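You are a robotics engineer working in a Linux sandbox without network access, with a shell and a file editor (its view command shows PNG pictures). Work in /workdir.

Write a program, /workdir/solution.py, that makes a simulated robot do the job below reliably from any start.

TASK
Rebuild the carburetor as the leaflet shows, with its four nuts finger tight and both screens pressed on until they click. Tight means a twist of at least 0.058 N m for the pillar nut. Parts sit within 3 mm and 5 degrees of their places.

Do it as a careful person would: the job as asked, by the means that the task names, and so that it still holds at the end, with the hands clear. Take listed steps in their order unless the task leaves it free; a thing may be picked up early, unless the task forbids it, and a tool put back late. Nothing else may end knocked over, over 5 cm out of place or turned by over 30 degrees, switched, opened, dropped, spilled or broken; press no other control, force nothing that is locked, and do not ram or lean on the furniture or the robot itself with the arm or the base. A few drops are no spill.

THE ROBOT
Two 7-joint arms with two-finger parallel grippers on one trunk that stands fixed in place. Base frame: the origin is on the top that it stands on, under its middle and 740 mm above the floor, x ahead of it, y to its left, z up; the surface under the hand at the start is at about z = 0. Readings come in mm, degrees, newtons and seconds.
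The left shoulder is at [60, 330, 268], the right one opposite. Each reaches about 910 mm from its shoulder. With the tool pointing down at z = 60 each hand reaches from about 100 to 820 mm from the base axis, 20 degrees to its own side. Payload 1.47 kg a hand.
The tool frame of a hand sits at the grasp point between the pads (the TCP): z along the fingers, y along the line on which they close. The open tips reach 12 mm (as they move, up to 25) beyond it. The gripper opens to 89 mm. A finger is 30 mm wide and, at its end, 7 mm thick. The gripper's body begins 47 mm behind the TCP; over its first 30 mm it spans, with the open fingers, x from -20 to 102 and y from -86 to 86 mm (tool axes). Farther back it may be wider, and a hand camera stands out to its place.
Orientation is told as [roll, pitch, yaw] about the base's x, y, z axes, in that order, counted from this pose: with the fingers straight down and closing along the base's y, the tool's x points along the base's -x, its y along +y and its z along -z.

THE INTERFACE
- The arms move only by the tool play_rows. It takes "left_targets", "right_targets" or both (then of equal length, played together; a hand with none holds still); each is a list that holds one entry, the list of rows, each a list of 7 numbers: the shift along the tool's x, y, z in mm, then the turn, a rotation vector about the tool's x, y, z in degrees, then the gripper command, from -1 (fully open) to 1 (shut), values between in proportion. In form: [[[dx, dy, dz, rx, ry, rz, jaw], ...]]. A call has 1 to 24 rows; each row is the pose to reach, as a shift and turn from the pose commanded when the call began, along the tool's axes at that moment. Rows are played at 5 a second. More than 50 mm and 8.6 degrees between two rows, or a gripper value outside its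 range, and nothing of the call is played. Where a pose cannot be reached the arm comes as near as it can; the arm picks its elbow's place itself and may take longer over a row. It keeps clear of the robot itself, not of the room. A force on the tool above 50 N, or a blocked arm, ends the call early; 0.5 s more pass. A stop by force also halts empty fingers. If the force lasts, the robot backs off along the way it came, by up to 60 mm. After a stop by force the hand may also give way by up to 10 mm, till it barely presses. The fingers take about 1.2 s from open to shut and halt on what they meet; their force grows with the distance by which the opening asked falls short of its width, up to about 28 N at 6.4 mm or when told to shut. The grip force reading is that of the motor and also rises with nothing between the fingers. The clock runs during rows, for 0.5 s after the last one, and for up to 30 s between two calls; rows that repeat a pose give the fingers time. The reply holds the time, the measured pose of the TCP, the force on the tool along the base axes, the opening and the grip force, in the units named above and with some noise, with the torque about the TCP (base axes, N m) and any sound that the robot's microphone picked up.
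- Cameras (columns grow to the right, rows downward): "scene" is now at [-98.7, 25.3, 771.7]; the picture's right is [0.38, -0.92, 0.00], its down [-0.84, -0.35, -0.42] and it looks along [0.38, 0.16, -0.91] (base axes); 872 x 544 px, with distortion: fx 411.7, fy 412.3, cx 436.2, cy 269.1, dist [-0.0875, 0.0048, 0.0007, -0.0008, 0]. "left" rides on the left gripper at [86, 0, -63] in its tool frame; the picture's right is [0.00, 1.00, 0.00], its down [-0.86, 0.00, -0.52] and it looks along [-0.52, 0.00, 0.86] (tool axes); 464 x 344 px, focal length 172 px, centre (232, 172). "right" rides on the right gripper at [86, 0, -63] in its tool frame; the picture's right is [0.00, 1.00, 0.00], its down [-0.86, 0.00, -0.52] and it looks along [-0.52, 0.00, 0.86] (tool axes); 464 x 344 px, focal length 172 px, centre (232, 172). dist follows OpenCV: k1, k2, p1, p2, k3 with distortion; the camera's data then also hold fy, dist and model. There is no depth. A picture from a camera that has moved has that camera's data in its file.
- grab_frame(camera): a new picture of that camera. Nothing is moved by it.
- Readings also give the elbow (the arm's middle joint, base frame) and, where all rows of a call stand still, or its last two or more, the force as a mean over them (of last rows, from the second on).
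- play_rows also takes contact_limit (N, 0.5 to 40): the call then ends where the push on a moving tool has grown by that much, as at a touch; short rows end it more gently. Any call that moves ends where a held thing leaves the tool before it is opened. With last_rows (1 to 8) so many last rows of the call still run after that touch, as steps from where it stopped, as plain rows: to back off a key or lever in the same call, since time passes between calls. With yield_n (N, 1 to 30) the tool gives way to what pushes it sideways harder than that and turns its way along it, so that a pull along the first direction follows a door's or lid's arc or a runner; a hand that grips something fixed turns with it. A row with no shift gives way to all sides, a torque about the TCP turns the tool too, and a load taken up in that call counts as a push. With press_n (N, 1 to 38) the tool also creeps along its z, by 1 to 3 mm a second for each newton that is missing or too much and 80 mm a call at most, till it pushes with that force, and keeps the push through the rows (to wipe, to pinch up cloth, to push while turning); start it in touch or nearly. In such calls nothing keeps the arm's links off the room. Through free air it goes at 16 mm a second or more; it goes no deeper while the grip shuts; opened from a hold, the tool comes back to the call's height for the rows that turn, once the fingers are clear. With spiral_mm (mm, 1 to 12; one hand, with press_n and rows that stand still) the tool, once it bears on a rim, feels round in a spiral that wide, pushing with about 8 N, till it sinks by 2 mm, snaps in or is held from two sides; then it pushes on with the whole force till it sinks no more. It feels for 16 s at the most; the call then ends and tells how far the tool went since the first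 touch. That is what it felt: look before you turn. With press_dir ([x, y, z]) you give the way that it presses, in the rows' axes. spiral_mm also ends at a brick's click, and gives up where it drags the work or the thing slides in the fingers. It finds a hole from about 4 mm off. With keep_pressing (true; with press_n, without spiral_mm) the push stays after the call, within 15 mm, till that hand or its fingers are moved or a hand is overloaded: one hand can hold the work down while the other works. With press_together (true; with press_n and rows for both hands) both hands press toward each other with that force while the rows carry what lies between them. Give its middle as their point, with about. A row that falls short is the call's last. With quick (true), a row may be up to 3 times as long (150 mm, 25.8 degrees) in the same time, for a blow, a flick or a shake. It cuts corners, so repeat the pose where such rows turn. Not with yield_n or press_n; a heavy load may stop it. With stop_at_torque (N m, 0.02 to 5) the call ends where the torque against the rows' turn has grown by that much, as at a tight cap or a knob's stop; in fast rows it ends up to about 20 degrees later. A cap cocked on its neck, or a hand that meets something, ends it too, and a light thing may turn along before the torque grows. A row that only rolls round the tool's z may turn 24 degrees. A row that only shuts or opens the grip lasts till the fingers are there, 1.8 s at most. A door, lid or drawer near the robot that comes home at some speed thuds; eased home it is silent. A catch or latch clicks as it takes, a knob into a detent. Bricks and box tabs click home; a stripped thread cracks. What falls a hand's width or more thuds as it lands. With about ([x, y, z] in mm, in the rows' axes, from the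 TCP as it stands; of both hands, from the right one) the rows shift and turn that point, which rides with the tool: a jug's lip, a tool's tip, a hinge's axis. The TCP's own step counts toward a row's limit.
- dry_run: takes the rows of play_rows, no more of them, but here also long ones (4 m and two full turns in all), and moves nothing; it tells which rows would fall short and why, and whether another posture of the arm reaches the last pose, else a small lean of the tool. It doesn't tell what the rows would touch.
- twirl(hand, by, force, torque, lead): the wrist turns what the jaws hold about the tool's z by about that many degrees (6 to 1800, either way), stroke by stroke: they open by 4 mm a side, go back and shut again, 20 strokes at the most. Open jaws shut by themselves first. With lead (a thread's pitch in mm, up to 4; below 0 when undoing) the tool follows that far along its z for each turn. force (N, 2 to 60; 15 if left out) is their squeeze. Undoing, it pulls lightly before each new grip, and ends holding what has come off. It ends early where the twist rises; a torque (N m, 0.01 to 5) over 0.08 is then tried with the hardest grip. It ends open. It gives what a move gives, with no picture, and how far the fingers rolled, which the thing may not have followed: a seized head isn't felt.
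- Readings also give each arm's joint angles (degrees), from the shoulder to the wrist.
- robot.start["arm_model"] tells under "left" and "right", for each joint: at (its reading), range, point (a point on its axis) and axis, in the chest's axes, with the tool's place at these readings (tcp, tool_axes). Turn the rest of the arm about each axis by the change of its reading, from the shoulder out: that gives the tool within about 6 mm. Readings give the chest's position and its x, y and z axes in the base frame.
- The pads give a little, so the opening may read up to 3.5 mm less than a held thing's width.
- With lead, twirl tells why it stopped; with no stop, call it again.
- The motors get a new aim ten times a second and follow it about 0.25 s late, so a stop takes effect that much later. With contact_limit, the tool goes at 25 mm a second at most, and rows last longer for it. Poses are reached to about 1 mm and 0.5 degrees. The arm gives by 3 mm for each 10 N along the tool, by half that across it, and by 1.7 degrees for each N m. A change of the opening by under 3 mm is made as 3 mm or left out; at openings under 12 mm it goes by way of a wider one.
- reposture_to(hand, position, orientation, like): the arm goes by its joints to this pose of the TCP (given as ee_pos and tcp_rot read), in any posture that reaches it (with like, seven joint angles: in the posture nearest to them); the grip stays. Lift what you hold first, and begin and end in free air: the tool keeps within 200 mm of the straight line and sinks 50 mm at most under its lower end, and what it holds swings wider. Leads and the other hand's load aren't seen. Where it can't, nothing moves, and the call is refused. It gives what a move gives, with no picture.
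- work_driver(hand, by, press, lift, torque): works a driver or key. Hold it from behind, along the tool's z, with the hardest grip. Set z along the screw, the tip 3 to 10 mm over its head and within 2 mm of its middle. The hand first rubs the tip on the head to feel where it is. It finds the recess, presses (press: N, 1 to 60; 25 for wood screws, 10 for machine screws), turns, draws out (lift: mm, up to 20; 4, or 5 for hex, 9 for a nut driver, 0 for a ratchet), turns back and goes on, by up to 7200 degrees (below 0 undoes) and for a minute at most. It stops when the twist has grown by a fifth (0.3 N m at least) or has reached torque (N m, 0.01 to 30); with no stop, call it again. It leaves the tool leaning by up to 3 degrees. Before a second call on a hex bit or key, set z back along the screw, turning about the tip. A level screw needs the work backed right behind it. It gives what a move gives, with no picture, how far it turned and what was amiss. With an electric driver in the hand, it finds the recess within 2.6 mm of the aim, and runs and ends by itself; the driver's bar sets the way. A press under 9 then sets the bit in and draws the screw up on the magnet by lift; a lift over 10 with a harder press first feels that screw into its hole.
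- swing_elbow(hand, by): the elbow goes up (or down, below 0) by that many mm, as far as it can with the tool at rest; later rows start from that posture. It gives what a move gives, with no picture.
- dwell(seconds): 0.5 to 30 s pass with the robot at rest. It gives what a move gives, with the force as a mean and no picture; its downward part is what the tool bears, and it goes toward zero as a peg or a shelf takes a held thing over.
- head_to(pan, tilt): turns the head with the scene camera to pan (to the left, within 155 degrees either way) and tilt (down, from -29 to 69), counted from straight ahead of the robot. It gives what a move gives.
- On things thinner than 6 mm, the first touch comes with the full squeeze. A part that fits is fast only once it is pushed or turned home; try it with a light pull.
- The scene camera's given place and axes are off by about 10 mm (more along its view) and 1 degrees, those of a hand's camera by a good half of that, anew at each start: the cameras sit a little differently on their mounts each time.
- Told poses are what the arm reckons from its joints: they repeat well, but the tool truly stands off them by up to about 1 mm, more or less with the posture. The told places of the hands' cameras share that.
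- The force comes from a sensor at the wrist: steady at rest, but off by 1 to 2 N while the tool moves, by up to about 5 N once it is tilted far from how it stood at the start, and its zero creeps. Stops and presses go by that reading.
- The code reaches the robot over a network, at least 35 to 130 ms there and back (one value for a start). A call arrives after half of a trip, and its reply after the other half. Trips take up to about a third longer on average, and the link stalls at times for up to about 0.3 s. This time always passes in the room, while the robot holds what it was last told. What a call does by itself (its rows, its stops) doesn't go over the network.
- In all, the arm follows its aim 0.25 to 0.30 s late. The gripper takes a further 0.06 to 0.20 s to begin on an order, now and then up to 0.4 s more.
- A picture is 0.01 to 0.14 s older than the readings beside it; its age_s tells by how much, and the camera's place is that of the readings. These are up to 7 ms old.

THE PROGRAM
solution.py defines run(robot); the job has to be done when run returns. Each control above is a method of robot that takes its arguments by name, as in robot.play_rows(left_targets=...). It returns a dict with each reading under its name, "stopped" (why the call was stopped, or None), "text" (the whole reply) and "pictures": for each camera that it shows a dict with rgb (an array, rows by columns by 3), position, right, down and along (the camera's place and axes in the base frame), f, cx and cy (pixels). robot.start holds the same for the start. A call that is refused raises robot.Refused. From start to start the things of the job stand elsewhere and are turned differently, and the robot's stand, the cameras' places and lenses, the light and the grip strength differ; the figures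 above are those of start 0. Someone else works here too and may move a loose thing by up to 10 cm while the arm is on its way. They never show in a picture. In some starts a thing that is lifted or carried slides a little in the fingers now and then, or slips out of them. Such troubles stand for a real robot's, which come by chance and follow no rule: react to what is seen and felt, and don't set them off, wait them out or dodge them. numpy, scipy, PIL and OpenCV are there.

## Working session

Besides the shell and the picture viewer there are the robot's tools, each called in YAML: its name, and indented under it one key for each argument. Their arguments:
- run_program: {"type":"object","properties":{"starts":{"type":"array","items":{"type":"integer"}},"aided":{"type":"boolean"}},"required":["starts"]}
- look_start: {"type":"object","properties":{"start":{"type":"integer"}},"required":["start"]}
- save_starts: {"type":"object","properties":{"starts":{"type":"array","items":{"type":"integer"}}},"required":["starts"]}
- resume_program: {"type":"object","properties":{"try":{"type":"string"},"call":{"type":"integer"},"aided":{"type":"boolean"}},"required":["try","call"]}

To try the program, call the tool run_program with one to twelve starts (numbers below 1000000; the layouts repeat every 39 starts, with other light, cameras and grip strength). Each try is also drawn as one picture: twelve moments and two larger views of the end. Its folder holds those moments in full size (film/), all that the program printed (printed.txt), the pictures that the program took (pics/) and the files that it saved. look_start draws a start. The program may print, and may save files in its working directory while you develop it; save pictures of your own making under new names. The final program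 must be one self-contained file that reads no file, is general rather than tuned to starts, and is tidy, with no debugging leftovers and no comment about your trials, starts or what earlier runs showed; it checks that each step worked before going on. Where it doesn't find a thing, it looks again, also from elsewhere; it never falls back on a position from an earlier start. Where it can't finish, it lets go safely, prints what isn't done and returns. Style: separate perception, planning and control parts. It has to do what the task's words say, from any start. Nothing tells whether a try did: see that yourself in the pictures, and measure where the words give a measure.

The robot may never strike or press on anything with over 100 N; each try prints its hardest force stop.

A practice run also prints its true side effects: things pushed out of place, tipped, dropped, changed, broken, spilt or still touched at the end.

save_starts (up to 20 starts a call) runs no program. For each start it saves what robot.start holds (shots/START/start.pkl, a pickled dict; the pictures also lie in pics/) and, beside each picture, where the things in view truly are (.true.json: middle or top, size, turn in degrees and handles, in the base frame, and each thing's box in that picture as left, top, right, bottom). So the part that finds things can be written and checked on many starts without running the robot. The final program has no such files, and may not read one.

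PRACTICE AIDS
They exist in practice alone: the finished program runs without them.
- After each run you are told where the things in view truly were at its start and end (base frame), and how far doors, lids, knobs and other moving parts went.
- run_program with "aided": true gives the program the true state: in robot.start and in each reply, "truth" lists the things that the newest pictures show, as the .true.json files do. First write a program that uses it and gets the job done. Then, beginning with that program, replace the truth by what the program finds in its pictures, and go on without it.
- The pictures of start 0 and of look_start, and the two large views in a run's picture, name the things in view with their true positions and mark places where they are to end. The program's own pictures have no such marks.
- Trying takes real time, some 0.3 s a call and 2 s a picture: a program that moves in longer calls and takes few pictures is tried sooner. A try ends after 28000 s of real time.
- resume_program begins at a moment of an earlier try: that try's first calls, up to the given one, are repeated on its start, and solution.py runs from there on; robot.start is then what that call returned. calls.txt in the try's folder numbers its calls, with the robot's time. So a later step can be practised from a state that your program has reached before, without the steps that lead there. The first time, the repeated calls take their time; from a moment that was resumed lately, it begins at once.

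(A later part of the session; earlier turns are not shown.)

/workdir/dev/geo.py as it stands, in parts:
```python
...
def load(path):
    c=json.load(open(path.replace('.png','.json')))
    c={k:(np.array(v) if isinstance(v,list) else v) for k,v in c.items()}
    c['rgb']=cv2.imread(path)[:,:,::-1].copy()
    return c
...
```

```bash
cd /workdir/dev; cat p0_head.py p1_shape.py p2_hand.py
```

```text
"""Rebuilds the carburetor: finds the body and its parts, then fits them in the leaflet's order.

Lengths are in mm and angles in degrees. A pose is a 4 x 4 matrix in the robot's base frame.
"""
from dataclasses import dataclass, field

import cv2
import numpy as np
from scipy.spatial.transform import Rotation

# ======================================================================================
# Geometry
# ======================================================================================

UP = np.array([0.0, 0.0, 1.0])


def unit(v):
    return v / np.maximum(np.linalg.norm(v, axis=-1, keepdims=True), 1e-12)


def wrap(angle, period=360):
    return (angle + period / 2) % period - period / 2


def pose_of(position=(0, 0, 0), axes=np.eye(3)):
    pose = np.eye(4)
    pose[:3, :3], pose[:3, 3] = axes, position
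    return pose


def shift(x=0.0, y=0.0, z=0.0):
    return pose_of((x, y, z))


def turn(x=0.0, y=0.0, z=0.0):
    """The turn by a rotation vector."""
    return pose_of(axes=Rotation.from_rotvec([x, y, z], degrees=True).as_matrix())


def inverse(pose):
    return pose_of(-pose[:3, :3].T @ pose[:3, 3], pose[:3, :3].T)


def carry(pose, points):
    return np.asarray(points, float) @ pose[:3, :3].T + pose[:3, 3]


def nudged(pose, step):
    """The pose shifted by step[:3] and turned about its own origin by step[3:], in the outer axes."""
    return pose_of(pose[:3, 3] + step[:3], turn(*step[3:6])[:3, :3] @ pose[:3, :3])


def rotation_vector(pose):
    return Rotation.from_matrix(pose[:3, :3]).as_rotvec(degrees=True)


def heading(pose):
    return np.degrees(np.arctan2(pose[1, 0], pose[0, 0]))


def lean(pose):
    """The angle between a pose's z and the vertical, either way up."""
    return np.degrees(np.arccos(min(1.0, abs(pose[2, 2]))))


def apart(a, b):
    """The level distance between two poses."""
    return float(np.linalg.norm(a[:2, 3] - b[:2, 3]))


class Box:
    """A solid between two corners."""

    def __init__(self, low, high):
        self.middle, self.half = np.add(low, high) / 2, np.abs(np.subtract(high, low)) / 2

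    def distance(self, points):
        d = np.abs(points - self.middle) - self.half
        return np.linalg.norm(np.maximum(d, 0), axis=-1) + np.minimum(d.max(-1), 0)

    def blocks(self, eye, points):
        """Which points the box hides from the eye."""
        way = points - eye
        way = np.where(np.abs(way) < 1e-9, 1e-9, way)
        a, b = (self.middle - self.half - eye) / way, (self.middle + self.half - eye) / way
        enter, leave = np.minimum(a, b).max(-1), np.maximum(a, b).min(-1)
        return (enter < leave) & (enter < 1) & (leave > 0)


class Drum:
    """An upright cylinder, cone or tube."""

    def __init__(self, radius, foot, top, bore=0.0, top_radius=None, at=(0, 0)):
        self.radius, self.foot, self.top, self.bore, self.at = radius, foot, top, bore, np.array(at, float)
        self.top_radius = radius if top_radius is None else top_radius

    def distance(self, points):
        r, z = np.linalg.norm(points[..., :2] - self.at, axis=-1), points[..., 2]
        side = r - np.interp(z, (self.foot, self.top), (self.radius, self.top_radius))
        if self.bore:
            side = np.maximum(side, self.bore - r)
        end = np.maximum(self.foot - z, z - self.top)
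        return np.hypot(np.maximum(side, 0), np.maximum(end, 0)) + np.minimum(np.maximum(side, end), 0)


# ======================================================================================
# What the things look like
# ======================================================================================

DARK_INSIDE, DARK_OUTSIDE, EITHER = 1, -1, 0


def ring(radius, z, at=(0, 0), shade=EITHER, skip=0.0):
    """Edge samples round a level circle: rows of point, tangent and the side that is darker."""
    a = np.linspace(0, 2 * np.pi, int(np.clip(radius * 3, 16, 48)), endpoint=False) + 0.05
    a = a[np.abs(np.sin(a)) >= skip]
    o = np.zeros_like(a)
    return np.c_[at[0] + radius * np.cos(a), at[1] + radius * np.sin(a), o + z, -np.sin(a), np.cos(a), o, o + shade]


def line(start, end, shade=EITHER, pitch=3.0):
    start, way = np.array(start, float), np.subtract(end, start)
    count = max(2, round(np.linalg.norm(way) / pitch))
    points = start + way * ((np.arange(count) + 0.5) / count)[:, None]
    return np.c_[points, np.tile([*unit(way), shade], (count, 1))]


def frame(x0, x1, y0, y1, z, corner=0.0, shade=EITHER, pitch=3.0):
    """Edge samples along a level rectangle, without its rounded corners."""
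    c = corner
    sides = [((x0 + c, y0), (x1 - c, y0)), ((x1, y0 + c), (x1, y1 - c)),
             ((x1 - c, y1), (x0 + c, y1)), ((x0, y1 - c), (x0, y0 + c))]
    return np.vstack([line((*a, z), (*b, z), shade, pitch) for a, b in sides])


class Shape:
    """The solids that make up a thing, and the edges that a camera can see on it."""

    def __init__(self, solids, edges, walls=()):
        self.solids, self.edges, self.walls = solids, np.vstack(edges), walls

    def distance(self, points):
        return np.min([solid.distance(points) for solid in self.solids], axis=0)

    def seen_from(self, eye):
        """The fixed edges and the flanks of round walls that the thing itself doesn't hide."""
        edges = [self.edges]
        for radius, foot, top, shade in self.walls:
            spread = np.arccos(min(1.0, radius / max(np.hypot(*eye[:2]), 1e-6)))
            for side in (1, -1):
                a = np.arctan2(eye[1], eye[0]) + side * spread
                ends = [(radius * np.cos(a), radius * np.sin(a), z) for z in (foot, top)]
                edges.append(line(*ends[::side], shade, 2.0))
        edges = np.vstack(edges)
        steps = np.geomspace(0.8, 70, 20)[:, None, None]
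        rays = edges[:, :3] + steps * unit(eye - edges[:, :3])
        return edges[self.distance(rays).min(0) > -0.25]


# The body's frame lies on its top face between the barrels, with x toward the float chamber.
DECK = 118.0
BARRELS = [(0, 45), (0, -45)]
MAIN_WELLS = [(17, 10.5), (17, -10.5)]
IDLE_WELLS = [(-14, 10.5), (-14, -10.5)]
PUMP_WELL = (72, -45)
CHAMBER = (70.2, 23)
STUDS = [(42, 45), (42, -45), (-42, 45), (-42, -45)]
STUD_TOP = 18.0
COVER_THICK = 6.0
FLANGE_THICK = 5.0


def body_shape():
    edges = [frame(-52, 92, -74, 74, 0, 13, pitch=5), frame(54.4, 86, -11.8, 57.8, 0, 2, DARK_INSIDE),
             ring(8.4, -1, PUMP_WELL, DARK_INSIDE)]
    edges += [ring(19.2, -1, at, DARK_INSIDE, skip=0.35) for at in BARRELS]
    edges += [ring(5.6, -1, at, DARK_INSIDE) for at in MAIN_WELLS]
    edges += [ring(4.7, -1, at, DARK_INSIDE) for at in IDLE_WELLS]
    return Shape([Drum(3.5, 0, STUD_TOP, at=at) for at in STUDS], edges)


def choke_shape():
    return Shape([Drum(18.3, 0, 26, 16.5)],
                 [ring(18.3, 25.5, shade=DARK_INSIDE), ring(18.3, 0.6, shade=DARK_INSIDE)],
                 [(18.3, 1, 25, DARK_INSIDE)])


def booster_shape():
    edges = [ring(15.6, 24, shade=DARK_INSIDE, skip=0.2), ring(18.3, 23, skip=0.3), ring(18.3, 0.7),
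             ring(7.3, 23, shade=DARK_OUTSIDE, skip=0.35), ring(5.6, 23, shade=DARK_INSIDE)]
    for s in (1, -1):
        edges.append(line((s * 22.8, -3.5, 24), (s * 22.8, 3.5, 24), pitch=1.4))
        for t in (1, -1):
            edges.append(line((s * 19, t * 4, 24), (s * 22.5, t * 4, 24), pitch=1.2))
            edges.append(line((s * 8.5, t * 1.6, 22), (s * 14.5, t * 1.6, 22), pitch=2.0))
    return Shape([Drum(18.3, 0, 23.5, 15.8), Drum(7.2, 4, 22.5, 5.7)], edges, [(18.3, 1, 22, EITHER)])


def emulsion_shape():
    return Shape([Drum(5, 34, 48), Drum(3.5, 6, 35), Drum(5, 0, 6)], [ring(5, 47.6)],
                 [(5, 35, 47, EITHER), (3.5, 21, 31, EITHER)])


def jet_shape():
    return Shape([Drum(4, 15, 28), Drum(2.7, 6, 16), Drum(4, 0, 6)], [ring(4.05, 27.5)], [(4.05, 17, 27, EITHER)])


def float_shape():
    return Shape([Box((-32, -13, 1), (32, 13, 28))],
                 [frame(-19.8, 19.8, -4.1, 4.1, 30, 0.7, DARK_OUTSIDE, 2),
                  frame(-32, 32, -13, 13, 28, 4, DARK_INSIDE, 4), frame(-32, 32, -13, 13, 1.2, 4, DARK_INSIDE, 4)])


def spring_shape():
    return Shape([Drum(7, 0, 19, 6.2)], [ring(7.5, 19.2, shade=DARK_OUTSIDE), ring(5.8, 19.2, shade=DARK_INSIDE)],
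                 [(7.4, 1, 19, EITHER)])


def plunger_shape():
    return Shape([Drum(5.3, 26, 36), Drum(3.8, 0, 30), Drum(7.9, 0, 12)],
                 [ring(5.3, 35.3), ring(7.9, 12), ring(7.9, 0.8)],
                 [(5.3, 27, 35, EITHER), (3.9, 14, 24, EITHER), (7.9, 1, 11, EITHER)])


def cover_shape():
    t = COVER_THICK
    edges = [frame(-52, 92, -74, 74, t, 13, pitch=6), ring(6.5, t, PUMP_WELL, DARK_INSIDE),
             ring(4.9, 24, (10, 0), DARK_INSIDE)]
    edges += [ring(18.2, t, at) for at in BARRELS] + [ring(3.5, t, at, DARK_INSIDE) for at in STUDS]
    return Shape([Box((-52, -74, 0), (92, 74, t)), Box((-6, -11, 0), (46, 11, 24)),
                  Box((56, -10, 0), (84, 56, 14)), Drum(7, 0, 33, at=CHAMBER)], edges)


def trumpet_shape():
    t, edges = FLANGE_THICK, [ring(24.6, 35.3)]
    for s in (1, -1):
        ear = ring(8.5, t, (s * 42, 0))
        edges += [ring(3.2, t, (s * 42, 0)), ear[s * ear[:, 0] > 44]]
        edges += [line((s * 10, k * 22.6, t), (s * 44.5, k * 8.1, t)) for k in (1, -1)]
    return Shape([Drum(20, 0, 22), Drum(20, 22, 35.5, top_radius=24.5), Box((-50, -8, 0), (50, 8, t)),
                  Box((-28, -17, 0), (28, 17, t))], edges)


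def nut_shape():
    corners = [(6.9 * np.cos(a), 6.9 * np.sin(a)) for a in np.radians(np.arange(0, 361, 60))]
    edges = [ring(7.5, 1.5)] + [line((*a, 46), (*b, 46), pitch=1.6) for a, b in zip(corners, corners[1:])]
    edges += [line((*a, 5), (*a, 44), pitch=4) for a in corners[:6]]
    return Shape([Drum(6.2, 0, 46), Drum(5, 46, 49, top_radius=2), Drum(7.4, 0, 1.5)], edges)


def screen_shape():
    return Shape([Drum(28, 0, 12), Drum(23, 12, 15), Drum(22, 15, 21, top_radius=8)],
                 [ring(28, 12, shade=DARK_INSIDE), ring(28, 0.4, shade=DARK_INSIDE), ring(23.1, 15.5, shade=DARK_OUTSIDE)])


BODY = body_shape()


# The hand: its camera's nominal place, and how far the fingertips reach beyond the TCP.
CAMERA_MOUNT = pose_of((86, 0, -63), np.array([[0, 1, 0], [-0.8567, 0, -0.5158], [-0.5158, 0, 0.8567]]).T)
HAND_DOWN = turn(y=180)
FULL_GAP = 88.8


def tip_reach(gap):
    return float(np.interp(gap, (0, 22, 44, 56, 67, 78, FULL_GAP), (24.6, 25.2, 24.1, 22.4, 19.7, 16.3, 12.0)))


def finger_boxes(gap):
    """The fingers and their links in the tool frame."""
    tip, inner = tip_reach(gap), gap / 2
    return [box for side in (1, -1) for box in (
        Box((-15.5, side * (inner - 0.3), tip - 11), (15.5, side * (inner + 8), tip + 0.5)),
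        Box((-15.5, side * (inner - 0.3), tip - 44), (15.5, side * (inner + 14), tip - 9)),
        Box((-17, side * (inner + 2), -75), (17, side * (inner + 24), tip - 40)))]
```

```bash
cd /workdir/dev; cat p3_view.py dv.py ik.py kin0.py base0.py
```

```text
# ======================================================================================
# Perception
# ======================================================================================

class View:
    """One picture with the pose of its camera, and of the hand that carries it."""

    def __init__(self, picture, camera, tool=None, gap=0.0):
        self.camera, self.tool, self.gap = camera, tool, gap
        self.focal = np.array([picture["f"], picture.get("fy", picture["f"])])
        self.centre = np.array([picture["cx"], picture["cy"]]) - 0.5
        self.lens = np.array([[self.focal[0], 0, self.centre[0]], [0, self.focal[1], self.centre[1]], [0, 0, 1]])
        rgb = np.ascontiguousarray(picture["rgb"])
        if "dist" in picture:
            rgb = cv2.undistort(rgb, self.lens, np.asarray(picture["dist"], float))
        self.size = np.array(rgb.shape[1::-1])
        self.tone = cv2.GaussianBlur(np.log(rgb.astype(np.float32) + TONE_FLOOR), (0, 0), 0.6)
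        self.grain = edge_field(self.tone)
        self.screens = []
        if tool is not None:
            self.screens = [(inverse(tool), box) for box in finger_boxes(gap)]

    def pixels(self, in_camera):
        return in_camera[..., :2] / np.maximum(in_camera[..., 2:], 1.0) * self.focal + self.centre

    def project(self, points):
        return self.pixels(carry(inverse(self.camera), points))

    def shows(self, points, border=4):
        """Which points lie in the picture with nothing known in front of them."""
        uv = self.project(points)
        good = ((uv > border) & (uv < self.size - 1 - border)).all(-1)
        for to_box, box in self.screens:
            good &= ~box.blocks(carry(to_box, self.camera[:3, 3]), carry(to_box, points))
        return good

    def outline(self, shape, pose):
        """The visible edge samples of a shape, with their pixels and the normals there."""
        edges = shape.seen_from(carry(inverse(pose), self.camera[:3, 3]))
        edges = edges[self.shows(carry(pose, edges[:, :3]))]
        uv = self.project(carry(pose, edges[:, :3]))
        along = unit(self.project(carry(pose, edges[:, :3] + 0.1 * edges[:, 3:6])) - uv)
        return edges, uv, along[:, ::-1] * [-1, 1]

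    def match(self, shape, pose, reach):
        """For each visible edge sample, the picture's best edge within reach pixels across it."""
        edges, uv, normal = self.outline(shape, pose)
        if not len(edges):
            return np.zeros((0, 3)), np.zeros((0, 2)), np.zeros((0, 2)), np.zeros(0)
        offsets = np.arange(-reach - 0.5, reach + 0.51, 0.25)
        across = uv[:, None] + normal[:, None] * offsets[:, None]
        beside = normal[:, None, ::-1] * [1, -1]
        profile = sum(sample(self.tone, across + k * beside, cv2.INTER_CUBIC) for k in (-0.8, 0, 0.8)) / 3
        step, offsets = profile[:, 4:] - profile[:, :-4], offsets[2:-2]
        strength = np.sqrt((step ** 2).mean(-1))
        strength[step.mean(-1) * edges[:, 6:] < 0] = 0
        peak = np.zeros_like(strength, bool)
        peak[:, 1:-1] = (strength[:, 1:-1] >= strength[:, :-2]) & (strength[:, 1:-1] > strength[:, 2:])
        best = (peak * strength * np.exp(-(offsets / reach) ** 2)).argmax(1)
        rows = np.flatnonzero(peak[np.arange(len(best)), best])
        left, middle, right = (strength[rows, best[rows] + k] for k in (-1, 0, 1))
        offset = offsets[best[rows]] + 0.125 * (left - right) / (left - 2 * middle + right)
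        weight = middle ** 2 / (middle ** 2 + (2 * FAINT_EDGE) ** 2)
        return edges[rows, :3], uv[rows] + normal[rows] * offset[:, None], normal[rows], weight


TONE_FLOOR = 30.0
FAINT_EDGE = 0.025


def sample(image, uv, how=cv2.INTER_LINEAR):
    """The image's values at a two-dimensional table of pixels."""
    return cv2.remap(image, uv.astype(np.float32), None, how, borderMode=cv2.BORDER_REPLICATE)


def edge_field(tone, faint=FAINT_EDGE):
    """Each pixel's edge direction as a doubled angle, of length near 1 on a clear edge."""
    gx, gy = (cv2.Sobel(tone, cv2.CV_32F, *order, scale=1 / 8) for order in ((1, 0), (0, 1)))
    xx, yy, xy = (gx * gx).mean(-1), (gy * gy).mean(-1), (gx * gy).mean(-1)
    return np.dstack([xx - yy, 2 * xy]) / (xx + yy + faint ** 2)[..., None]


def doubled(normal):
    return np.stack([normal[..., 0] ** 2 - normal[..., 1] ** 2, 2 * normal[..., 0] * normal[..., 1]], -1)


def support(views, shape, pose, shifts=np.zeros((1, 3))):
    """How well the pictures' edges bear out a shape, up to 1, for each of some shifts of its pose."""
    total, count = np.zeros(len(shifts)), 0
    for view in views:
        edges, _, normal = view.outline(shape, pose)
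        if len(edges):
            uv = view.project(carry(pose, edges[:, :3]) + shifts[:, None])
            total += (sample(view.grain, uv) * doubled(normal)).sum((1, 2))
            count += len(edges)
    return total / max(count, 0.25 * len(shape.edges) * len(views), 1)


def align(views, shape, placed, spread, reaches):
    """Fits unknowns with the given spreads to the edges; placed(x, view) gives the poses of camera and shape."""
    spread = np.asarray(spread, float)
    x, free = np.zeros(len(spread)), np.flatnonzero(spread)

    def misses(x):
        parts = []
        for view, (points, uv, normal, _) in zip(views, matches):
            camera, pose = placed(x, view)
            parts.append(((view.pixels(carry(inverse(camera) @ pose, points)) - uv) * normal).sum(1))
        return np.concatenate(parts)

    for reach in reaches:
        matches = []
        for view in views:
            camera, pose = placed(x, view)
            matches.append(view.match(shape, view.camera @ inverse(camera) @ pose, reach))
        weight, miss = np.concatenate([m[3] for m in matches]), misses(x)
        slope = np.stack([(misses(x + 0.01 * np.eye(len(x))[k]) - miss) / 0.01 for k in free], 1)
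        step, scale = np.zeros(len(free)), max(0.45, reach / 4)
        for _ in range(6):
            w = weight / (scale ** 2 + (miss + slope @ step) ** 2) / 4
            normal_matrix = slope.T @ (slope * w[:, None]) + np.diag(spread[free] ** -2.0)
            step = -np.linalg.solve(normal_matrix, slope.T @ (w * miss) + x[free] / spread[free] ** 2)
        x[free] += step
    return x


def refine(views, shape, pose, spread, reaches=(3, 2, 1.5, 1.5)):
    """The pose near the given one that fits the pictures best."""
    return nudged(pose, align(views, shape, lambda x, view: (view.camera, nudged(pose, x)), spread, reaches))


def search(views, shape, pose, reach, pitch=1.0, yaws=(0,)):
    """The best supported pose within a level reach of the given one, and its support."""
    steps = np.arange(-round(reach / pitch), round(reach / pitch) + 1) * pitch
    shifts = np.stack(np.meshgrid(steps, steps, [0.0]), -1).reshape(-1, 3)
    scores = np.array([support(views, shape, nudged(pose, [0, 0, 0, 0, 0, yaw]), shifts) for yaw in yaws])
    i, j = np.unravel_index(scores.argmax(), scores.shape)
    return nudged(pose, [*shifts[j], 0, 0, yaws[i]]), scores[i, j]


class Chart:
    """A grid on a level plane, onto which pictures are laid."""

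    def __init__(self, low, high, pitch):
        self.low, self.pitch = np.array(low, float), pitch
        self.size = tuple(int(n) for n in (np.array(high) - self.low) / pitch + 1)

    def points(self, z=0.0):
        x, y = np.meshgrid(*(self.low[k] + self.pitch * np.arange(self.size[k]) for k in (0, 1)))
        return np.stack([x, y, np.full_like(x, z)], -1)

    def lay(self, view, image, z):
        """An image of that view as it falls on the plane at height z."""
        plane = np.array([[self.pitch, 0, self.low[0]], [0, self.pitch, self.low[1]], [0, 0, z], [0, 0, 1]])
        return cv2.warpPerspective(image, view.lens @ (inverse(view.camera) @ plane)[:3], self.size,
                                   flags=cv2.INTER_LINEAR | cv2.WARP_INVERSE_MAP, borderMode=cv2.BORDER_REPLICATE)

    def response(self, grain, edges, yaw=0.0):
        """The support of level edges, turned by yaw, for their origin at each grid point."""
        spin = turn(z=yaw)
        cells = np.round(carry(spin, edges[:, :3])[:, :2] / self.pitch).astype(int)
        half = np.abs(cells).max()
        kernel = np.zeros((2 * half + 1, 2 * half + 1, 2), np.float32)
        np.add.at(kernel, (cells[:, 1] + half, cells[:, 0] + half), -doubled(carry(spin, edges[:, 3:6])) / len(edges))
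        return sum(cv2.filter2D(grain[..., k], -1, kernel[..., k], borderType=cv2.BORDER_CONSTANT) for k in (0, 1))

    def peaks(self, score, count, spacing):
        """The highest separate maxima, as level places with their cells."""
        score, found = score.copy(), []
        for _ in range(count):
            row, column = np.unravel_index(score.argmax(), score.shape)
            found.append((self.low + self.pitch * np.array([column, row]), (row, column)))
            cv2.circle(score, (int(column), int(row)), round(spacing / self.pitch), -9.0, -1)
        return found


def spot_body(view):
    """The body's most likely pose in one picture, and its support."""
    chart = Chart((50, -500), (750, 900), 2.0)
    grain = edge_field(cv2.GaussianBlur(chart.lay(view, view.tone, DECK), (0, 0), 0.8), 0.04)
    grain *= view.shows(chart.points(DECK))[..., None]
    yaws = np.arange(-45, 46, 3)
    scores = np.array([chart.response(grain, BODY.edges, yaw) for yaw in yaws])
    (at, cell), = chart.peaks(scores.max(0), 1, 20)
    pose = shift(*at, DECK) @ turn(z=yaws[scores[:, cell[0], cell[1]].argmax()])
    pose = refine([view], BODY, pose, (8, 8, 10, 0, 0, 3), (5, 4, 3, 2, 1.5))
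    seen = len(view.outline(BODY, pose)[0]) / len(BODY.edges)
    return pose, support([view], BODY, pose)[0] * min(1.0, seen / 0.7)


import sys,pickle,glob,json,os
os.environ.setdefault('OMP_NUM_THREADS','1')
for f in sorted(glob.glob('/workdir/dev/p[0-9]*.py')): exec(compile(open(f).read(),f,'exec'))
np.set_printoptions(precision=2,suppress=True,linewidth=170)
def told(c): return pose_of(c['position'],np.array([c['right'],c['down'],c['along']]).T)
M0={'right':[-3.75,-7.6,9.5,.48,.08,-.26],'left':[1.76,-3.57,.67,-.17,-.7,-.07]}
def oldview(l):
    tag,h,(p,R),c=l[:4]; Rt=told(c)[:3,:3]@CAMERA_MOUNT[:3,:3].T; tool=pose_of(p,Rt); m=M0[h]
    v=View(c,tool@shift(*m[:3])@CAMERA_MOUNT@turn(*m[3:]),tool,88.8); v.rgb=c['rgb']; return v
def rgb_of(v): return np.clip(np.exp(v.tone)-TONE_FLOOR,0,255).astype(np.uint8) if not hasattr(v,'rgb') else v.rgb
def crop(v,P,w,items=(),size=300,gamma=.75,label=None):
    u=v.project(np.array(P,float)); d=carry(inverse(v.camera),P)[2]; s=size/2/(w*v.focal[0]/max(d,10))
    M=np.array([[-s,0,size/2+s*u[0]],[0,-s,size/2+s*u[1]]])
    im=cv2.warpAffine(np.ascontiguousarray(rgb_of(v)),M,(size,size),flags=cv2.INTER_CUBIC); im=(255*(im/255.)**gamma).astype(np.uint8)
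    for k,(sh,pose) in enumerate(items):
        for q in v.outline(sh,pose)[1]: cv2.circle(im,tuple(((M[:,:2]@q+M[:,2])*8).astype(int)),7,[(0,255,0),(255,0,255),(0,255,255)][k%3],-1,cv2.LINE_AA,3)
    if label: cv2.putText(im,label,(2,13),0,.45,(255,255,0))
    return im
def sheet(ims,n=6,path='/tmp/m.png'):
    ims=list(ims)
    while len(ims)%n: ims.append(ims[0]*0)
    cv2.imwrite(path,np.vstack([np.hstack(ims[i:i+n]) for i in range(0,len(ims),n)])[:,:,::-1])
def rz(a):
    c, s, o = np.cos(a), np.sin(a), np.zeros_like(a)
    return np.stack([c, -s, o, s, c, o, o, o, o + 1], -1).reshape(*np.shape(a), 3, 3)
def ry(a):
    c, s, o = np.cos(a), np.sin(a), np.zeros_like(a)
    return np.stack([c, o, s, o, o + 1, o, -s, o, c], -1).reshape(*np.shape(a), 3, 3)
def unit(v): return v/np.linalg.norm(v,axis=-1,keepdims=True)
def wrap(a): return (a+180)%360-180
def postures(c,P,R,step=3):
    tcp,R00,pts,axs=c.fk(np.zeros(7)); sg=np.sign(axs.sum(1))
    S=pts[0]; v1=pts[3]-S; v2=pts[4]-pts[3]; v3=tcp-pts[4]
    q7=np.radians(np.arange(-171,172,step)*1.)
    G=R@R00.T@rz(-sg[6]*q7); w=P-G@v3-S; d=np.linalg.norm(w,axis=1)
    l1,l2=np.linalg.norm(v1),np.linalg.norm(v2)
    with np.errstate(invalid='ignore'):
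        q4=np.arccos((d*d-l1*l1-l2*l2)/(2*l1*l2))+np.arctan2(v1[0],v1[2])-np.arctan2(v2[0],v2[2])
        wf=unit(v1@ry(q4)+v2); w=unit(w); a6=G[:,:,1]
        k=(w*a6).sum(1); e1=unit(w-k[:,None]*a6); e2=np.cross(a6,e1); cs=wf[:,2]/np.sqrt(1-k*k); out=[]
        for s in (1,-1):
            a5=cs[:,None]*e1+s*np.sqrt(1-cs*cs)[:,None]*e2
            y=unit(np.cross(a5,w))*np.sign(wf[:,:1]); F=np.stack([np.cross(y,a5),y,a5],-1)
            U=F@ry(-q4); H=F.transpose(0,2,1)@G
            q5=np.arctan2(-H[:,0,1],H[:,1,1]); q6=np.arctan2(-H[:,2,0],H[:,2,2])
            for t in (1,-1):
                q=np.c_[np.arctan2(t*U[:,1,2],t*U[:,0,2]),t*np.arccos(U[:,2,2]),np.arctan2(t*U[:,2,1],-t*U[:,2,0]),q4,q5,q6,sg[6]*q7]
                out.append(np.c_[np.degrees(q)*sg,S+U@v1,S+w*d[:,None]])
    out=np.vstack(out)
    return out[((out[:,:7]>c.rng[:,0]+2)&(out[:,:7]<c.rng[:,1]-2)).all(1)]
class Chain:
    def __init__(s,m,chest):
        s.at=np.array(m['at']); s.rng=np.array(m['range']); s.pt=np.array(m['point'])+chest; s.ax=np.array(m['axis'])
        s.ax/=np.linalg.norm(s.ax,axis=1)[:,None]
        s.tcp=np.array(m['tcp'])+chest; s.R=np.array(m['tool_axes']).T; s.sign=np.sign(s.ax[0,2])
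    def fk(s,q):
        R=np.eye(3); t=np.zeros(3); pts=[];axs=[]
        Rs=Rot.from_rotvec(s.ax*np.radians(q-s.at)[:,None]).as_matrix()
        for i in range(7):
            pts.append(R@s.pt[i]+t); axs.append(R@s.ax[i])
            t=t+R@(s.pt[i]-Rs[i]@s.pt[i]); R=R@Rs[i]
        return R@s.tcp+t,R@s.R,np.array(pts),np.array(axs)
    def ik(s,P,R,q3=0):
        d=np.array(P)-s.pt[0]; az=np.degrees(np.arctan2(d[1],d[0]))
        yaw=np.degrees(np.arctan2(-R[1,0],-R[0,0]))
        q=np.array([s.sign*az-q3,0,q3,70,0,70,(s.sign*(az-yaw))%360-180.])
        for _ in range(60):
            p,r,pts,axs=s.fk(q)
            e=np.r_[(P-p)/200,Rot.from_matrix(R@r.T).as_rotvec()]
            if np.abs(e).max()<2e-4: break
            J=np.vstack([np.cross(axs,p-pts).T/200,axs.T]); J[:,2]=0
            dq=np.degrees(J.T@np.linalg.solve(J@J.T+1e-3*np.eye(6),e))
            q+=dq*min(1,25/np.abs(dq).max())
        else: return None
        q[6]=(q[6]+180)%360-180
        return q
import numpy as np, cv2, time, pickle, json
from scipy.spatial.transform import Rotation as Rot
R0=np.diag([-1.,1,-1])
def rot(r,p,y): return Rot.from_euler('xyz',[r,p,y],degrees=True).as_matrix()@R0
class Bot:
    def __init__(s,robot):
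        s.r=robot; s.last=dict(robot.start); s.jaw={'left':-1,'right':-1}
    def up(s,rep):
        s.last.update(rep); return rep
    def pose(s,h): return np.array(s.last[h+'_ee_pos'],float), rot(*s.last[h+'_tcp_rot'])
    def rows(s,h,P,R,step=40,ang=8,jaw=None):
        p,r=s.pose(h)
        d=r.T@(np.array(P,float)-p); w=Rot.from_matrix(r.T@R).as_rotvec(degrees=True)
        n=max(1,int(np.ceil(max(np.linalg.norm(d)/step,np.linalg.norm(w)/ang))))
        j=s.jaw[h] if jaw is None else jaw
        return [[*map(float,d*k/n),*map(float,w*k/n),j] for k in range(1,n+1)]
    def go(s,h,P,R=None,step=40,jaw=None,**kw):
        if R is None: R=s.pose(h)[1]
        if jaw is not None: s.jaw[h]=jaw
        for _ in range(6):
            rows=s.rows(h,P,R,step)
            rep=s.up(s.r.play_rows(**{h+'_targets':[rows[:24]]},**kw))
            if rep['stopped']: print('STOP',rep['stopped']); break
            if len(rows)<=24: break
        return rep
    def grab(s,c): return s.r.grab_frame(camera=c)['pictures'][c]
```

View /workdir/start0/pics/000_scene.png

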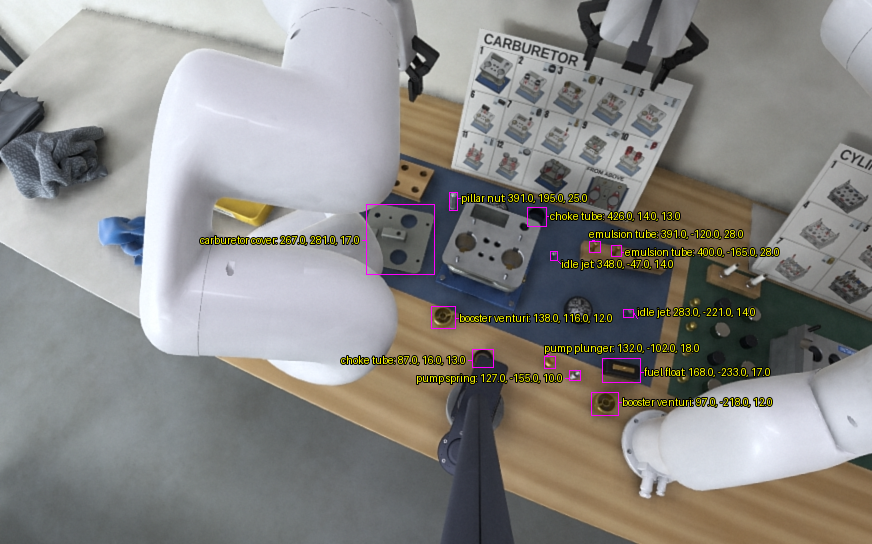

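```bash
cd /workdir; ls runs/* | head -120; ls shots/0 shots/0/pics; cat shots/0/pics/000_scene.true.json | python3 -c "import sys,json; d=json.load(sys.stdin); print(json.dumps(d)[:5000])"; cat solution.py
```

```text
runs/002_start1:
pics

runs/003_start0:
calls.txt
film
film.png
pics
printed.txt
solution.py

runs/004_start0:
calls.txt
film
film.png
pics
printed.txt
solution.py

runs/005_start0:
calls.txt
film
film.png
log.pkl
pics
printed.txt
solution.py

runs/006_start0:
calls.txt
film
film.png
log.pkl
pics
printed.txt
solution.py

runs/007_start0:
calls.txt
film
film.png
pics
printed.txt
solution.py
shots/0:
pics
start.pkl

shots/0/pics:
000_left.json
000_left.png
000_left.true.json
000_right.json
000_right.png
000_right.true.json
000_scene.json
000_scene.png
000_scene.true.json
{"time_s": 0.0, "things": [{"name": "choke tube", "centre": [87.0, 16.0, 13.0], "size": [37.0, 37.0, 26.0], "yaw": 43.0, "tilt": 0, "foot_top_z": [0.0, 26.0], "box": [472, 349, 493, 367]}, {"name": "choke tube", "centre": [426.0, 14.0, 13.0], "size": [37.0, 37.0, 26.0], "yaw": 94.0, "tilt": 0, "foot_top_z": [0.0, 26.0], "box": [527, 207, 546, 226]}, {"name": "booster venturi", "centre": [97.0, -218.0, 12.0], "size": [37.0, 46.0, 24.0], "yaw": -141.0, "tilt": 0, "foot_top_z": [0.0, 24.0], "box": [591, 392, 618, 415]}, {"name": "booster venturi", "centre": [138.0, 116.0, 12.0], "size": [37.0, 46.0, 24.0], "yaw": -144.0, "tilt": 0, "foot_top_z": [0.0, 24.0], "box": [431, 306, 455, 328]}, {"name": "emulsion tube", "centre": [391.0, -120.0, 28.0], "size": [10.0, 10.0, 48.0], "yaw": -79.0, "tilt": 0, "foot_top_z": [4.0, 52.0], "box": [589, 241, 600, 252]}, {"name": "emulsion tube", "centre": [400.0, -165.0, 28.0], "size": [10.0, 10.0, 48.0], "yaw": -70.0, "tilt": 0, "foot_top_z": [4.0, 52.0], "box":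 [611, 245, 621, 256]}, {"name": "idle jet", "centre": [348.0, -47.0, 14.0], "size": [8.0, 8.0, 28.0], "yaw": 28.0, "tilt": 0, "foot_top_z": [0.0, 28.0], "box": [550, 251, 557, 260]}, {"name": "idle jet", "centre": [283.0, -221.0, 14.0], "size": [8.0, 8.0, 28.0], "yaw": -119.0, "tilt": 0, "foot_top_z": [0.0, 28.0], "box": [623, 309, 633, 317]}, {"name": "fuel float", "centre": [168.0, -233.0, 17.0], "size": [66.0, 28.0, 34.0], "yaw": 99.0, "tilt": 0, "foot_top_z": [0.0, 34.0], "box": [602, 358, 640, 382]}, {"name": "pump spring", "centre": [127.0, -155.0, 10.0], "size": [15.0, 15.0, 20.0], "yaw": -80.0, "tilt": 0, "foot_top_z": [0.0, 20.0], "box": [569, 370, 580, 380]}, {"name": "pump plunger", "centre": [132.0, -102.0, 18.0], "size": [16.0, 16.0, 36.0], "yaw": 76.0, "tilt": 0, "foot_top_z": [0.0, 36.0], "box": [544, 356, 555, 368]}, {"name": "carburetor cover", "centre": [267.0, 281.0, 17.0], "size": [146.0, 142.0, 33.0], "yaw": 10.0, "tilt": 0, "foot_top_z": [0.0, 33.0], "box": [366, 204, 434, 274]}, {"name": "air trumpet", "centre": [240.0, 405.0, 18.0], "size": [49.0, 101.0, 36.0], "yaw": -90.0, "tilt": 0, "foot_top_z": [0.0, 36.0]}, {"name": "air trumpet", "centre": [434.0, 477.0, 18.0], "size": [49.0, 101.0, 36.0], "yaw": -162.0, "tilt": 0, "foot_top_z": [0.0, 36.0]}, {"name": "pillar nut", "centre": [173.0, 478.0, 25.0], "size": [15.0, 15.0, 49.0], "yaw": -115.0, "tilt": 0, "foot_top_z": [0.0, 49.0]}, {"name": "pillar nut", "centre": [391.0, 195.0, 25.0], "size": [15.0, 15.0, 49.0], "yaw": -154.0, "tilt": 0, "foot_top_z": [0.0, 49.0], "box": [449, 192, 457, 210]}]}
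import numpy as np, cv2, time, pickle, json
from scipy.spatial.transform import Rotation as Rot
R0=np.diag([-1.,1,-1])
def rot(r,p,y): return Rot.from_euler('xyz',[r,p,y],degrees=True).as_matrix()@R0
class Bot:
    def __init__(s,robot):
        s.r=robot; s.last=dict(robot.start); s.jaw={'left':-1,'right':-1}
    def up(s,rep):
        s.last.update(rep); return rep
    def pose(s,h): return np.array(s.last[h+'_ee_pos'],float), rot(*s.last[h+'_tcp_rot'])
    def rows(s,h,P,R,step=40,ang=8,jaw=None):
        p,r=s.pose(h)
        d=r.T@(np.array(P,float)-p); w=Rot.from_matrix(r.T@R).as_rotvec(degrees=True)
        n=max(1,int(np.ceil(max(np.linalg.norm(d)/step,np.linalg.norm(w)/ang))))
        j=s.jaw[h] if jaw is None else jaw
        return [[*map(float,d*k/n),*map(float,w*k/n),j] for k in range(1,n+1)]
    def go(s,h,P,R=None,step=40,jaw=None,**kw):
        if R is None: R=s.pose(h)[1]
        if jaw is not None: s.jaw[h]=jaw
        for _ in range(6):
            rows=s.rows(h,P,R,step)
            rep=s.up(s.r.play_rows(**{h+'_targets':[rows[:24]]},**kw))
            if rep['stopped']: print('STOP',rep['stopped']); break
            if len(rows)<=24: break
        return rep
    def grab(s,c): return s.r.grab_frame(camera=c)['pictures'][c]
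class Chain:
    def __init__(s,m,chest):
        s.at=np.array(m['at']); s.rng=np.array(m['range']); s.pt=np.array(m['point'])+chest; s.ax=np.array(m['axis'])
        s.ax/=np.linalg.norm(s.ax,axis=1)[:,None]
        s.tcp=np.array(m['tcp'])+chest; s.R=np.array(m['tool_axes']).T; s.sign=np.sign(s.ax[0,2])
    def fk(s,q):
        R=np.eye(3); t=np.zeros(3); pts=[];axs=[]
        Rs=Rot.from_rotvec(s.ax*np.radians(q-s.at)[:,None]).as_matrix()
        for i in range(7):
            pts.append(R@s.pt[i]+t); axs.append(R@s.ax[i])
            t=t+R@(s.pt[i]-Rs[i]@s.pt[i]); R=R@Rs[i]
        return R@s.tcp+t,R@s.R,np.array(pts),np.array(axs)
    def ik(s,P,R,q3=0):
        d=np.array(P)-s.pt[0]; az=np.degrees(np.arctan2(d[1],d[0]))
        yaw=np.degrees(np.arctan2(-R[1,0],-R[0,0]))
        q=np.array([s.sign*az-q3,0,q3,70,0,70,(s.sign*(az-yaw))%360-180.])
        for _ in range(60):
            p,r,pts,axs=s.fk(q)
            e=np.r_[(P-p)/200,Rot.from_matrix(R@r.T).as_rotvec()]
            if np.abs(e).max()<2e-4: break
            J=np.vstack([np.cross(axs,p-pts).T/200,axs.T]); J[:,2]=0
            dq=np.degrees(J.T@np.linalg.solve(J@J.T+1e-3*np.eye(6),e))
            q+=dq*min(1,25/np.abs(dq).max())
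        else: return None
        q[6]=(q[6]+180)%360-180
        return q
def rz(a):
    c, s, o = np.cos(a), np.sin(a), np.zeros_like(a)
    return np.stack([c, -s, o, s, c, o, o, o, o + 1], -1).reshape(*np.shape(a), 3, 3)
def ry(a):
    c, s, o = np.cos(a), np.sin(a), np.zeros_like(a)
    return np.stack([c, o, s, o, o + 1, o, -s, o, c], -1).reshape(*np.shape(a), 3, 3)
def unit(v): return v/np.linalg.norm(v,axis=-1,keepdims=True)
def wrap(a): return (a+180)%360-180
def postures(c,P,R,step=3):
    tcp,R00,pts,axs=c.fk(np.zeros(7)); sg=np.sign(axs.sum(1))
    S=pts[0]; v1=pts[3]-S; v2=pts[4]-pts[3]; v3=tcp-pts[4]
    q7=np.radians(np.arange(-171,172,step)*1.)
    G=R@R00.T@rz(-sg[6]*q7); w=P-G@v3-S; d=np.linalg.norm(w,axis=1)
    l1,l2=np.linalg.norm(v1),np.linalg.norm(v2)
    with np.errstate(invalid='ignore'):
        q4=np.arccos((d*d-l1*l1-l2*l2)/(2*l1*l2))+np.arctan2(v1[0],v1[2])-np.arctan2(v2[0],v2[2])
        wf=unit(v1@ry(q4)+v2); w=unit(w); a6=G[:,:,1]
        k=(w*a6).sum(1); e1=unit(w-k[:,None]*a6); e2=np.cross(a6,e1); cs=wf[:,2]/np.sqrt(1-k*k); out=[]
        for s in (1,-1):
            a5=cs[:,None]*e1+s*np.sqrt(1-cs*cs)[:,None]*e2
            y=unit(np.cross(a5,w))*np.sign(wf[:,:1]); F=np.stack([np.cross(y,a5),y,a5],-1)
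            U=F@ry(-q4); H=F.transpose(0,2,1)@G
            q5=np.arctan2(-H[:,0,1],H[:,1,1]); q6=np.arctan2(-H[:,2,0],H[:,2,2])
            for t in (1,-1):
                q=np.c_[np.arctan2(t*U[:,1,2],t*U[:,0,2]),t*np.arccos(U[:,2,2]),np.arctan2(t*U[:,2,1],-t*U[:,2,0]),q4,q5,q6,sg[6]*q7]
                out.append(np.c_[np.degrees(q)*sg,S+U@v1,S+w*d[:,None]])
    out=np.vstack(out)
    return out[((out[:,:7]>c.rng[:,0]+2)&(out[:,:7]<c.rng[:,1]-2)).all(1)]
def run(robot):
    np.set_printoptions(precision=0,suppress=True,linewidth=150)
    b=Bot(robot); log=[]
    C={h:Chain(robot.start['arm_model'][h],np.array(robot.start['chest position'])) for h in ('left','right')}
    def rp(h,P,rpy,q=None):
        if q is None: q=C[h].ik(np.array(P,float),rot(*rpy))
        try:
            t0=b.last['t']
            rep=b.up(robot.reposture_to(hand=h,position=list(map(float,P)),orientation=list(map(float,rpy)),like=list(map(float,q))))
            print('rp',P,rpy,q,np.array(rep[h+'_joint angles']),round(rep['t']-t0,1),rep['stopped'])
            return True
        except robot.Refused as e: print('refused',h,P,rpy,q,e)
    def dry(h,P,yaw):
        t=robot.dry_run(**{h+'_targets':[b.rows(h,P,rot(0,0,yaw),1000,1000)]})['text']
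        return 'OK' if 'every row' in t else 'alt' if 'another posture' in t else '-'
    def jaw(h,j):
        b.jaw[h]=j; return b.up(robot.play_rows(**{h+'_targets':[[[0,0,0,0,0,0,j]]]}))
    rp('right',[300,-500,350],[0,0,0]); rp('left',[350,330,250],[0,0,180]); jaw('left',.3)
    t=time.time()
    for z in (40,):
        for r in (105,125,150,180,205):
            print(z,r,[dry('left',[60+r,330,z],180+a) for a in (-120,-90,-60,-30,0,30,60,90,120,150)])
    print(time.time()-t)
    for P in ((87,16),(53,94),(111,36)):
        print(P,[dry('left',[*P,40],a) for a in range(0,360,30)])
    # flipped wrist descents in the free area beside the base
    for r,dy in ((130,0),(130,50),(170,0),(170,80)):
        az=-90; P=np.array([60+r*np.cos(np.radians(az)),330+r*np.sin(np.radians(az)),150]); yaw=az+180+dy
        o=postures(C['left'],P,rot(0,0,yaw)); o=o[(np.abs(o[:,4])>120)&(np.abs(o[:,4])<160)&(o[:,1]<0)&(np.abs(o[:,2])<90)]
        if not len(o): print('none'); continue
        q=o[np.argmax(o[:,9])][:7]
        if rp('left',P,[0,0,yaw],q):
            for z in (100,45,100,200):
                rep=b.go('left',[*P[:2],z],rot(0,0,yaw)); print('  ',z,np.array(rep['left_ee_pos']),np.array(rep['left_joint angles']),np.array(rep['left_elbow']))
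                if z==45: robot.grab_frame(camera='scene')
    rep=b.go('left',[250,150,220],rot(0,0,yaw)); print('  ',z,np.array(rep['left_ee_pos']),np.array(rep['left_joint angles']),np.array(rep['left_elbow']))
    rp('left',[350,330,250],[0,0,180])
    for P in ([300,80,220],[450,500,200],[450,500,100],[450,500,220],[300,80,220],[150,80,220],[150,80,80],[150,80,220],[300,80,220]):
        rep=b.go('left',P,rot(0,0,180)); print('  ',np.array(rep['left_ee_pos']),np.array(rep['left_joint angles']),np.array(rep['left_elbow']))
```

```bash
cd /workdir; ls runs/003_start0/pics runs/004_start0/pics | grep png | tr '\n' ' '; cat > /tmp/a.py <<'E'
exec(open('dv.py').read())
L=pickle.load(open('../runs/005_start0/log.pkl','rb'))
print(len(L)); print([ (l[0],l[1]) for l in L])
st=pickle.load(open('../shots/0/start.pkl','rb'))
print(st.keys()); print(json.dumps(st['arm_model']))
print({k:(v if k!='rgb' else v.shape) for k,v in st['pictures']['scene'].items()})
E
cd dev; python3 - < /tmp/a.py; cat ../runs/007_start0/printed.txt; cat ../runs/007_start0/calls.txt | head -30
```

```text
000_left.png 000_right.png 000_scene.png 004_right.png 007_right.png 009_right.png 011_right.png 013_right.png 015_right.png 017_scene.png 000_left.png 000_right.png 000_scene.png 005_right.png 007_right.png 009_right.png 011_right.png 014_right.png 016_right.png 018_right.png 020_right.png 022_right.png 025_right.png 027_right.png 029_right.png 032_right.png 034_right.png 037_right.png 040_right.png 042_right.png 044_right.png 40
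[('body', 'right'), ('body', 'right'), ('body', 'right'), ('body', 'right'), ('body', 'right'), ('body', 'right'), ('body', 'right'), ('body', 'right'), ('booster', 'right'), ('booster', 'right'), ('booster', 'right'), ('choke', 'right'), ('choke', 'right'), ('emul', 'right'), ('emul', 'right'), ('emul', 'right'), ('jet', 'right'), ('jet', 'right'), ('jet', 'right'), ('screen', 'right'), ('screen', 'right'), ('screen', 'right'), ('float', 'right'), ('float', 'right'), ('spring', 'right'), ('spring', 'right'), ('plunger', 'right'), ('plunger', 'right'), ('cover', 'right'), ('cover', 'right'), ('nut', 'right'), ('nut', 'right'), ('body', 'left'), ('body', 'left'), ('body', 'left'), ('body', 'left'), ('body', 'left'), ('trumpet', 'left'), ('trumpet', 'left'), ('trumpet', 'left')]
dict_keys(['stopped', 'text', 't', 'left_ee_pos', 'left_tcp_rot', 'left_ft_force', 'left_ft_torque', 'left_finger_gap', 'left_gripper_force', 'left_joint angles', 'left_elbow', 'right_ee_pos', 'right_tcp_rot', 'right_ft_force', 'right_ft_torque', 'right_finger_gap', 'right_gripper_force', 'right_joint angles', 'right_elbow', 'chest position', 'chest axes', 'head pan, tilt', 'pictures', 'arm_model'])
{"left": {"at": [-51.01, -48.94, 35.02, 128.7, 25.68, 94.03, 155.65], "range": [[-175.0, 175.0], [-116.0, 118.0], [-175.0, 175.0], [-3.0, 181.0], [-175.0, 175.0], [-95.0, 178.0], [-175.0, 175.0]], "point": [[60.0, 330.0, 0.0], [60.0, 330.0, 0.0], [-79.0, 158.3, 192.5], [-37.8, 161.3, 224.9], [282.8, 269.4, 318.9], [282.8, 269.4, 318.9], [352.1, 300.8, 222.0]], "axis": [[0.0, 0.0, -1.0], [-0.7773, 0.6292, 0.0], [0.4744, 0.5861, -0.6569], [-0.3994, 0.8083, 0.4327], [-0.9088, -0.411, -0.0712], [-0.4121, 0.9111, 0.0004], [-0.0006, -0.0007, 1.0]], "slides": [false, false, false, false, false, false, false],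 "tcp": [352.2, 300.9, 72.2], "tool_axes": [[-1.0, 0.0002, -0.0006], [0.0002, 1.0, 0.0007], [0.0006, 0.0007, -1.0]]}, "right": {"at": [26.79, 6.97, 11.41, 82.12, -1.38, 91.03, -141.9], "range": [[-175.0, 175.0], [-116.0, 118.0], [-175.0, 175.0], [-3.0, 181.0], [-175.0, 175.0], [-95.0, 178.0], [-175.0, 175.0]], "point": [[60.0, -330.0, 0.0], [60.0, -330.0, 0.0], [91.7, -314.0, 290.9], [132.7, -281.7, 284.6], [402.2, -72.7, 368.3], [402.2, -72.7, 368.3], [462.0, -25.8, 271.3]], "axis": [[0.0, 0.0, 1.0], [-0.4507, 0.8927, 0.0], [0.1084, 0.0547, 0.9926], [-0.6171, 0.7865, 0.024], [0.7869, 0.6169, 0.0182], [-0.617, 0.787, 0.0], [0.0002, 0.0002, -1.0]], "slides": [false, false, false, false, false, false, false], "tcp": [462.1, -25.8, 121.5], "tool_axes": [[-1.0, 0.0001, -0.0002], [0.0001, 1.0, 0.0002], [0.0002, 0.0002, -1.0]]}}
{'position': array([-98.7,  25.3, 771.7]), 'right': array([ 0.38, -0.92,  0.  ]), 'down': array([-0.84, -0.35, -0.42]), 'along': array([ 0.38,  0.16, -0.91]), 'f': 411.7, 'cx': 436.2, 'cy': 269.1, 'fy': 412.3, 'dist': array([-0.09,  0.  ,  0.  , -0.  ,  0.  ]), 'model': 'radial', 'age_s': 0.042, 'rgb': (544, 872, 3)}
rp [300, -500, 350] [0, 0, 0] [-35. -36.   0. 128.  -0.  87. 145.] [-36. -36.   0. 129.   0.  87. 144.] 6.4 None
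rp [350, 330, 250] [0, 0, 180] [  0. -37.   0. 146.  -0.  71.   0.] [ -0. -37.   0. 146.   0.  71.  -0.] 3.8 None
40 105 ['-', '-', '-', '-', '-', '-', '-', '-', '-', '-']
40 125 ['-', '-', '-', '-', '-', '-', '-', '-', '-', '-']
40 150 ['alt', '-', 'alt', 'alt', 'alt', 'alt', 'alt', '-', 'alt', '-']
40 180 ['OK', 'OK', 'OK', 'OK', 'OK', 'OK', 'OK', 'OK', 'OK', 'alt']
40 205 ['OK', 'OK', 'OK', 'OK', 'OK', 'OK', 'OK', 'OK', 'OK', 'OK']
26.631775379180908
(87, 16) ['-', 'OK', 'OK', '-', '-', 'OK', 'OK', 'OK', 'OK', '-', '-', 'alt']
(53, 94) ['OK', 'OK', '-', 'OK', 'OK', 'OK', 'OK', 'OK', 'OK', 'OK', 'alt', 'alt']
(111, 36) ['OK', 'OK', 'OK', 'OK', 'OK', 'OK', 'OK', 'OK', 'OK', 'OK', 'OK', 'OK']
refused left [ 60. 200. 150.] [0, 0, 90] [  44.  -40.   27.  161. -160.  -57.  144.] it found no way there; nothing moved
rp [ 60. 200. 150.] [0, 0, 140] [137. -40. -28. 162. 159. -57. -93.] [136. -40. -27. 162. 160. -57. -94.] 8.1 None
   100 [ 60. 200. 101.] [137. -32. -31. 166. 157. -45. -94.] [166. 392. 539.]
   45 [ 60. 200.  45.] [141. -19. -38. 168. 156. -28. -95.] [123. 339. 559.]
   100 [ 60. 200. 100.] [137. -32. -31. 166. 157. -45. -93.] [164. 391. 540.]
   200 [ 60. 200. 200.] [136. -44. -23. 156. 162. -67. -95.] [195. 433. 512.]
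refused left [ 60. 160. 150.] [0, 0, 90] [  39.  -31.   35.  155. -158.  -54.  147.] it found no way there; nothing moved
rp [ 60. 160. 150.] [0, 0, 170] [138. -30. -34. 154. 160. -53. -69.] [141. -31. -35. 154. 158. -54. -67.] 1.4 None
   100 [ 60. 161. 100.] [142. -23. -40. 158. 158. -42. -68.] [143. 352. 553.]
   45 [ 60. 160.  45.] [150. -10. -52. 160. 163. -27. -77.] [ 99. 305. 562.]
   100 [ 60. 160. 100.] [142. -24. -39. 159. 158. -42. -68.] [143. 354. 553.]
   200 [ 60. 160. 200.] [141. -36. -32. 149. 160. -64. -67.] [183. 395. 531.]
   200 [250. 151. 221.] [137. -45. -61. 134. 140. -76. -94.] [230. 425. 493.]
rp [350, 330, 250] [0, 0, 180] [  0. -37.   0. 146.  -0.  71.   0.] [  0. -37.  -0. 146.  -0.  71.  -0.] 4.0 None
   [301.  81. 219.] [ 13. -27.  29. 141.  14.  64.  33.] [-35. 326. 550.]
   [448. 499. 202.] [-10.  -8. -13. 129.  -2.  58. -22.] [ 70. 344. 565.]
   [450. 501. 100.] [-10.   3. -14. 136.   1.  40. -24.] [125. 354. 558.]
   [450. 500. 220.] [-10.  -8. -13. 127.  -2.  61. -22.] [ 67. 343. 565.]
   [299.  80. 222.] [ 14. -27.  29. 141.  14.  64.  34.] [-37. 328. 549.]
   [150.  82. 220.] [ 28. -52.  34. 152.  27.  76.  43.] [-133.  400.  483.]
   [150.  80.  81.] [ 28. -35.  50. 166.  38.  45.  43.] [-82. 360. 528.]
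   [151.  80. 220.] [ 28. -52.  34. 152.  27.  76.  44.] [-133.  400.  483.]
   [299.  79. 220.] [ 12. -28.  31. 141.  15.  64.  34.] [-39. 325. 549.]
1 6.4 s reposture_to
2 10.2 s reposture_to
3 11.8 s play_rows
4 11.8 s dry_run
5 11.9 s dry_run
6 11.9 s dry_run
7 12.0 s dry_run
8 12.0 s dry_run
9 12.1 s dry_run
10 12.1 s dry_run
11 12.1 s dry_run
12 12.2 s dry_run
13 12.2 s dry_run
14 12.3 s dry_run
15 12.3 s dry_run
16 12.3 s dry_run
17 12.4 s dry_run
18 12.4 s dry_run
19 12.5 s dry_run
20 12.5 s dry_run
21 12.6 s dry_run
22 12.6 s dry_run
23 12.6 s dry_run
24 12.7 s dry_run
25 12.7 s dry_run
26 12.8 s dry_run
27 12.8 s dry_run
28 12.8 s dry_run
29 12.9 s dry_run
30 12.9 s dry_run
```

```bash
cd /workdir; python3 - <<'E'
import cv2,glob,numpy as np
fs=sorted(glob.glob('runs/003_start0/pics/0*_right.png'))[1:7]
ims=[cv2.imread(f) for f in fs]
cv2.imwrite('/tmp/m.png',np.vstack([np.hstack(ims[:3]),np.hstack(ims[3:6])]))
E
```

```text
(no output)
```

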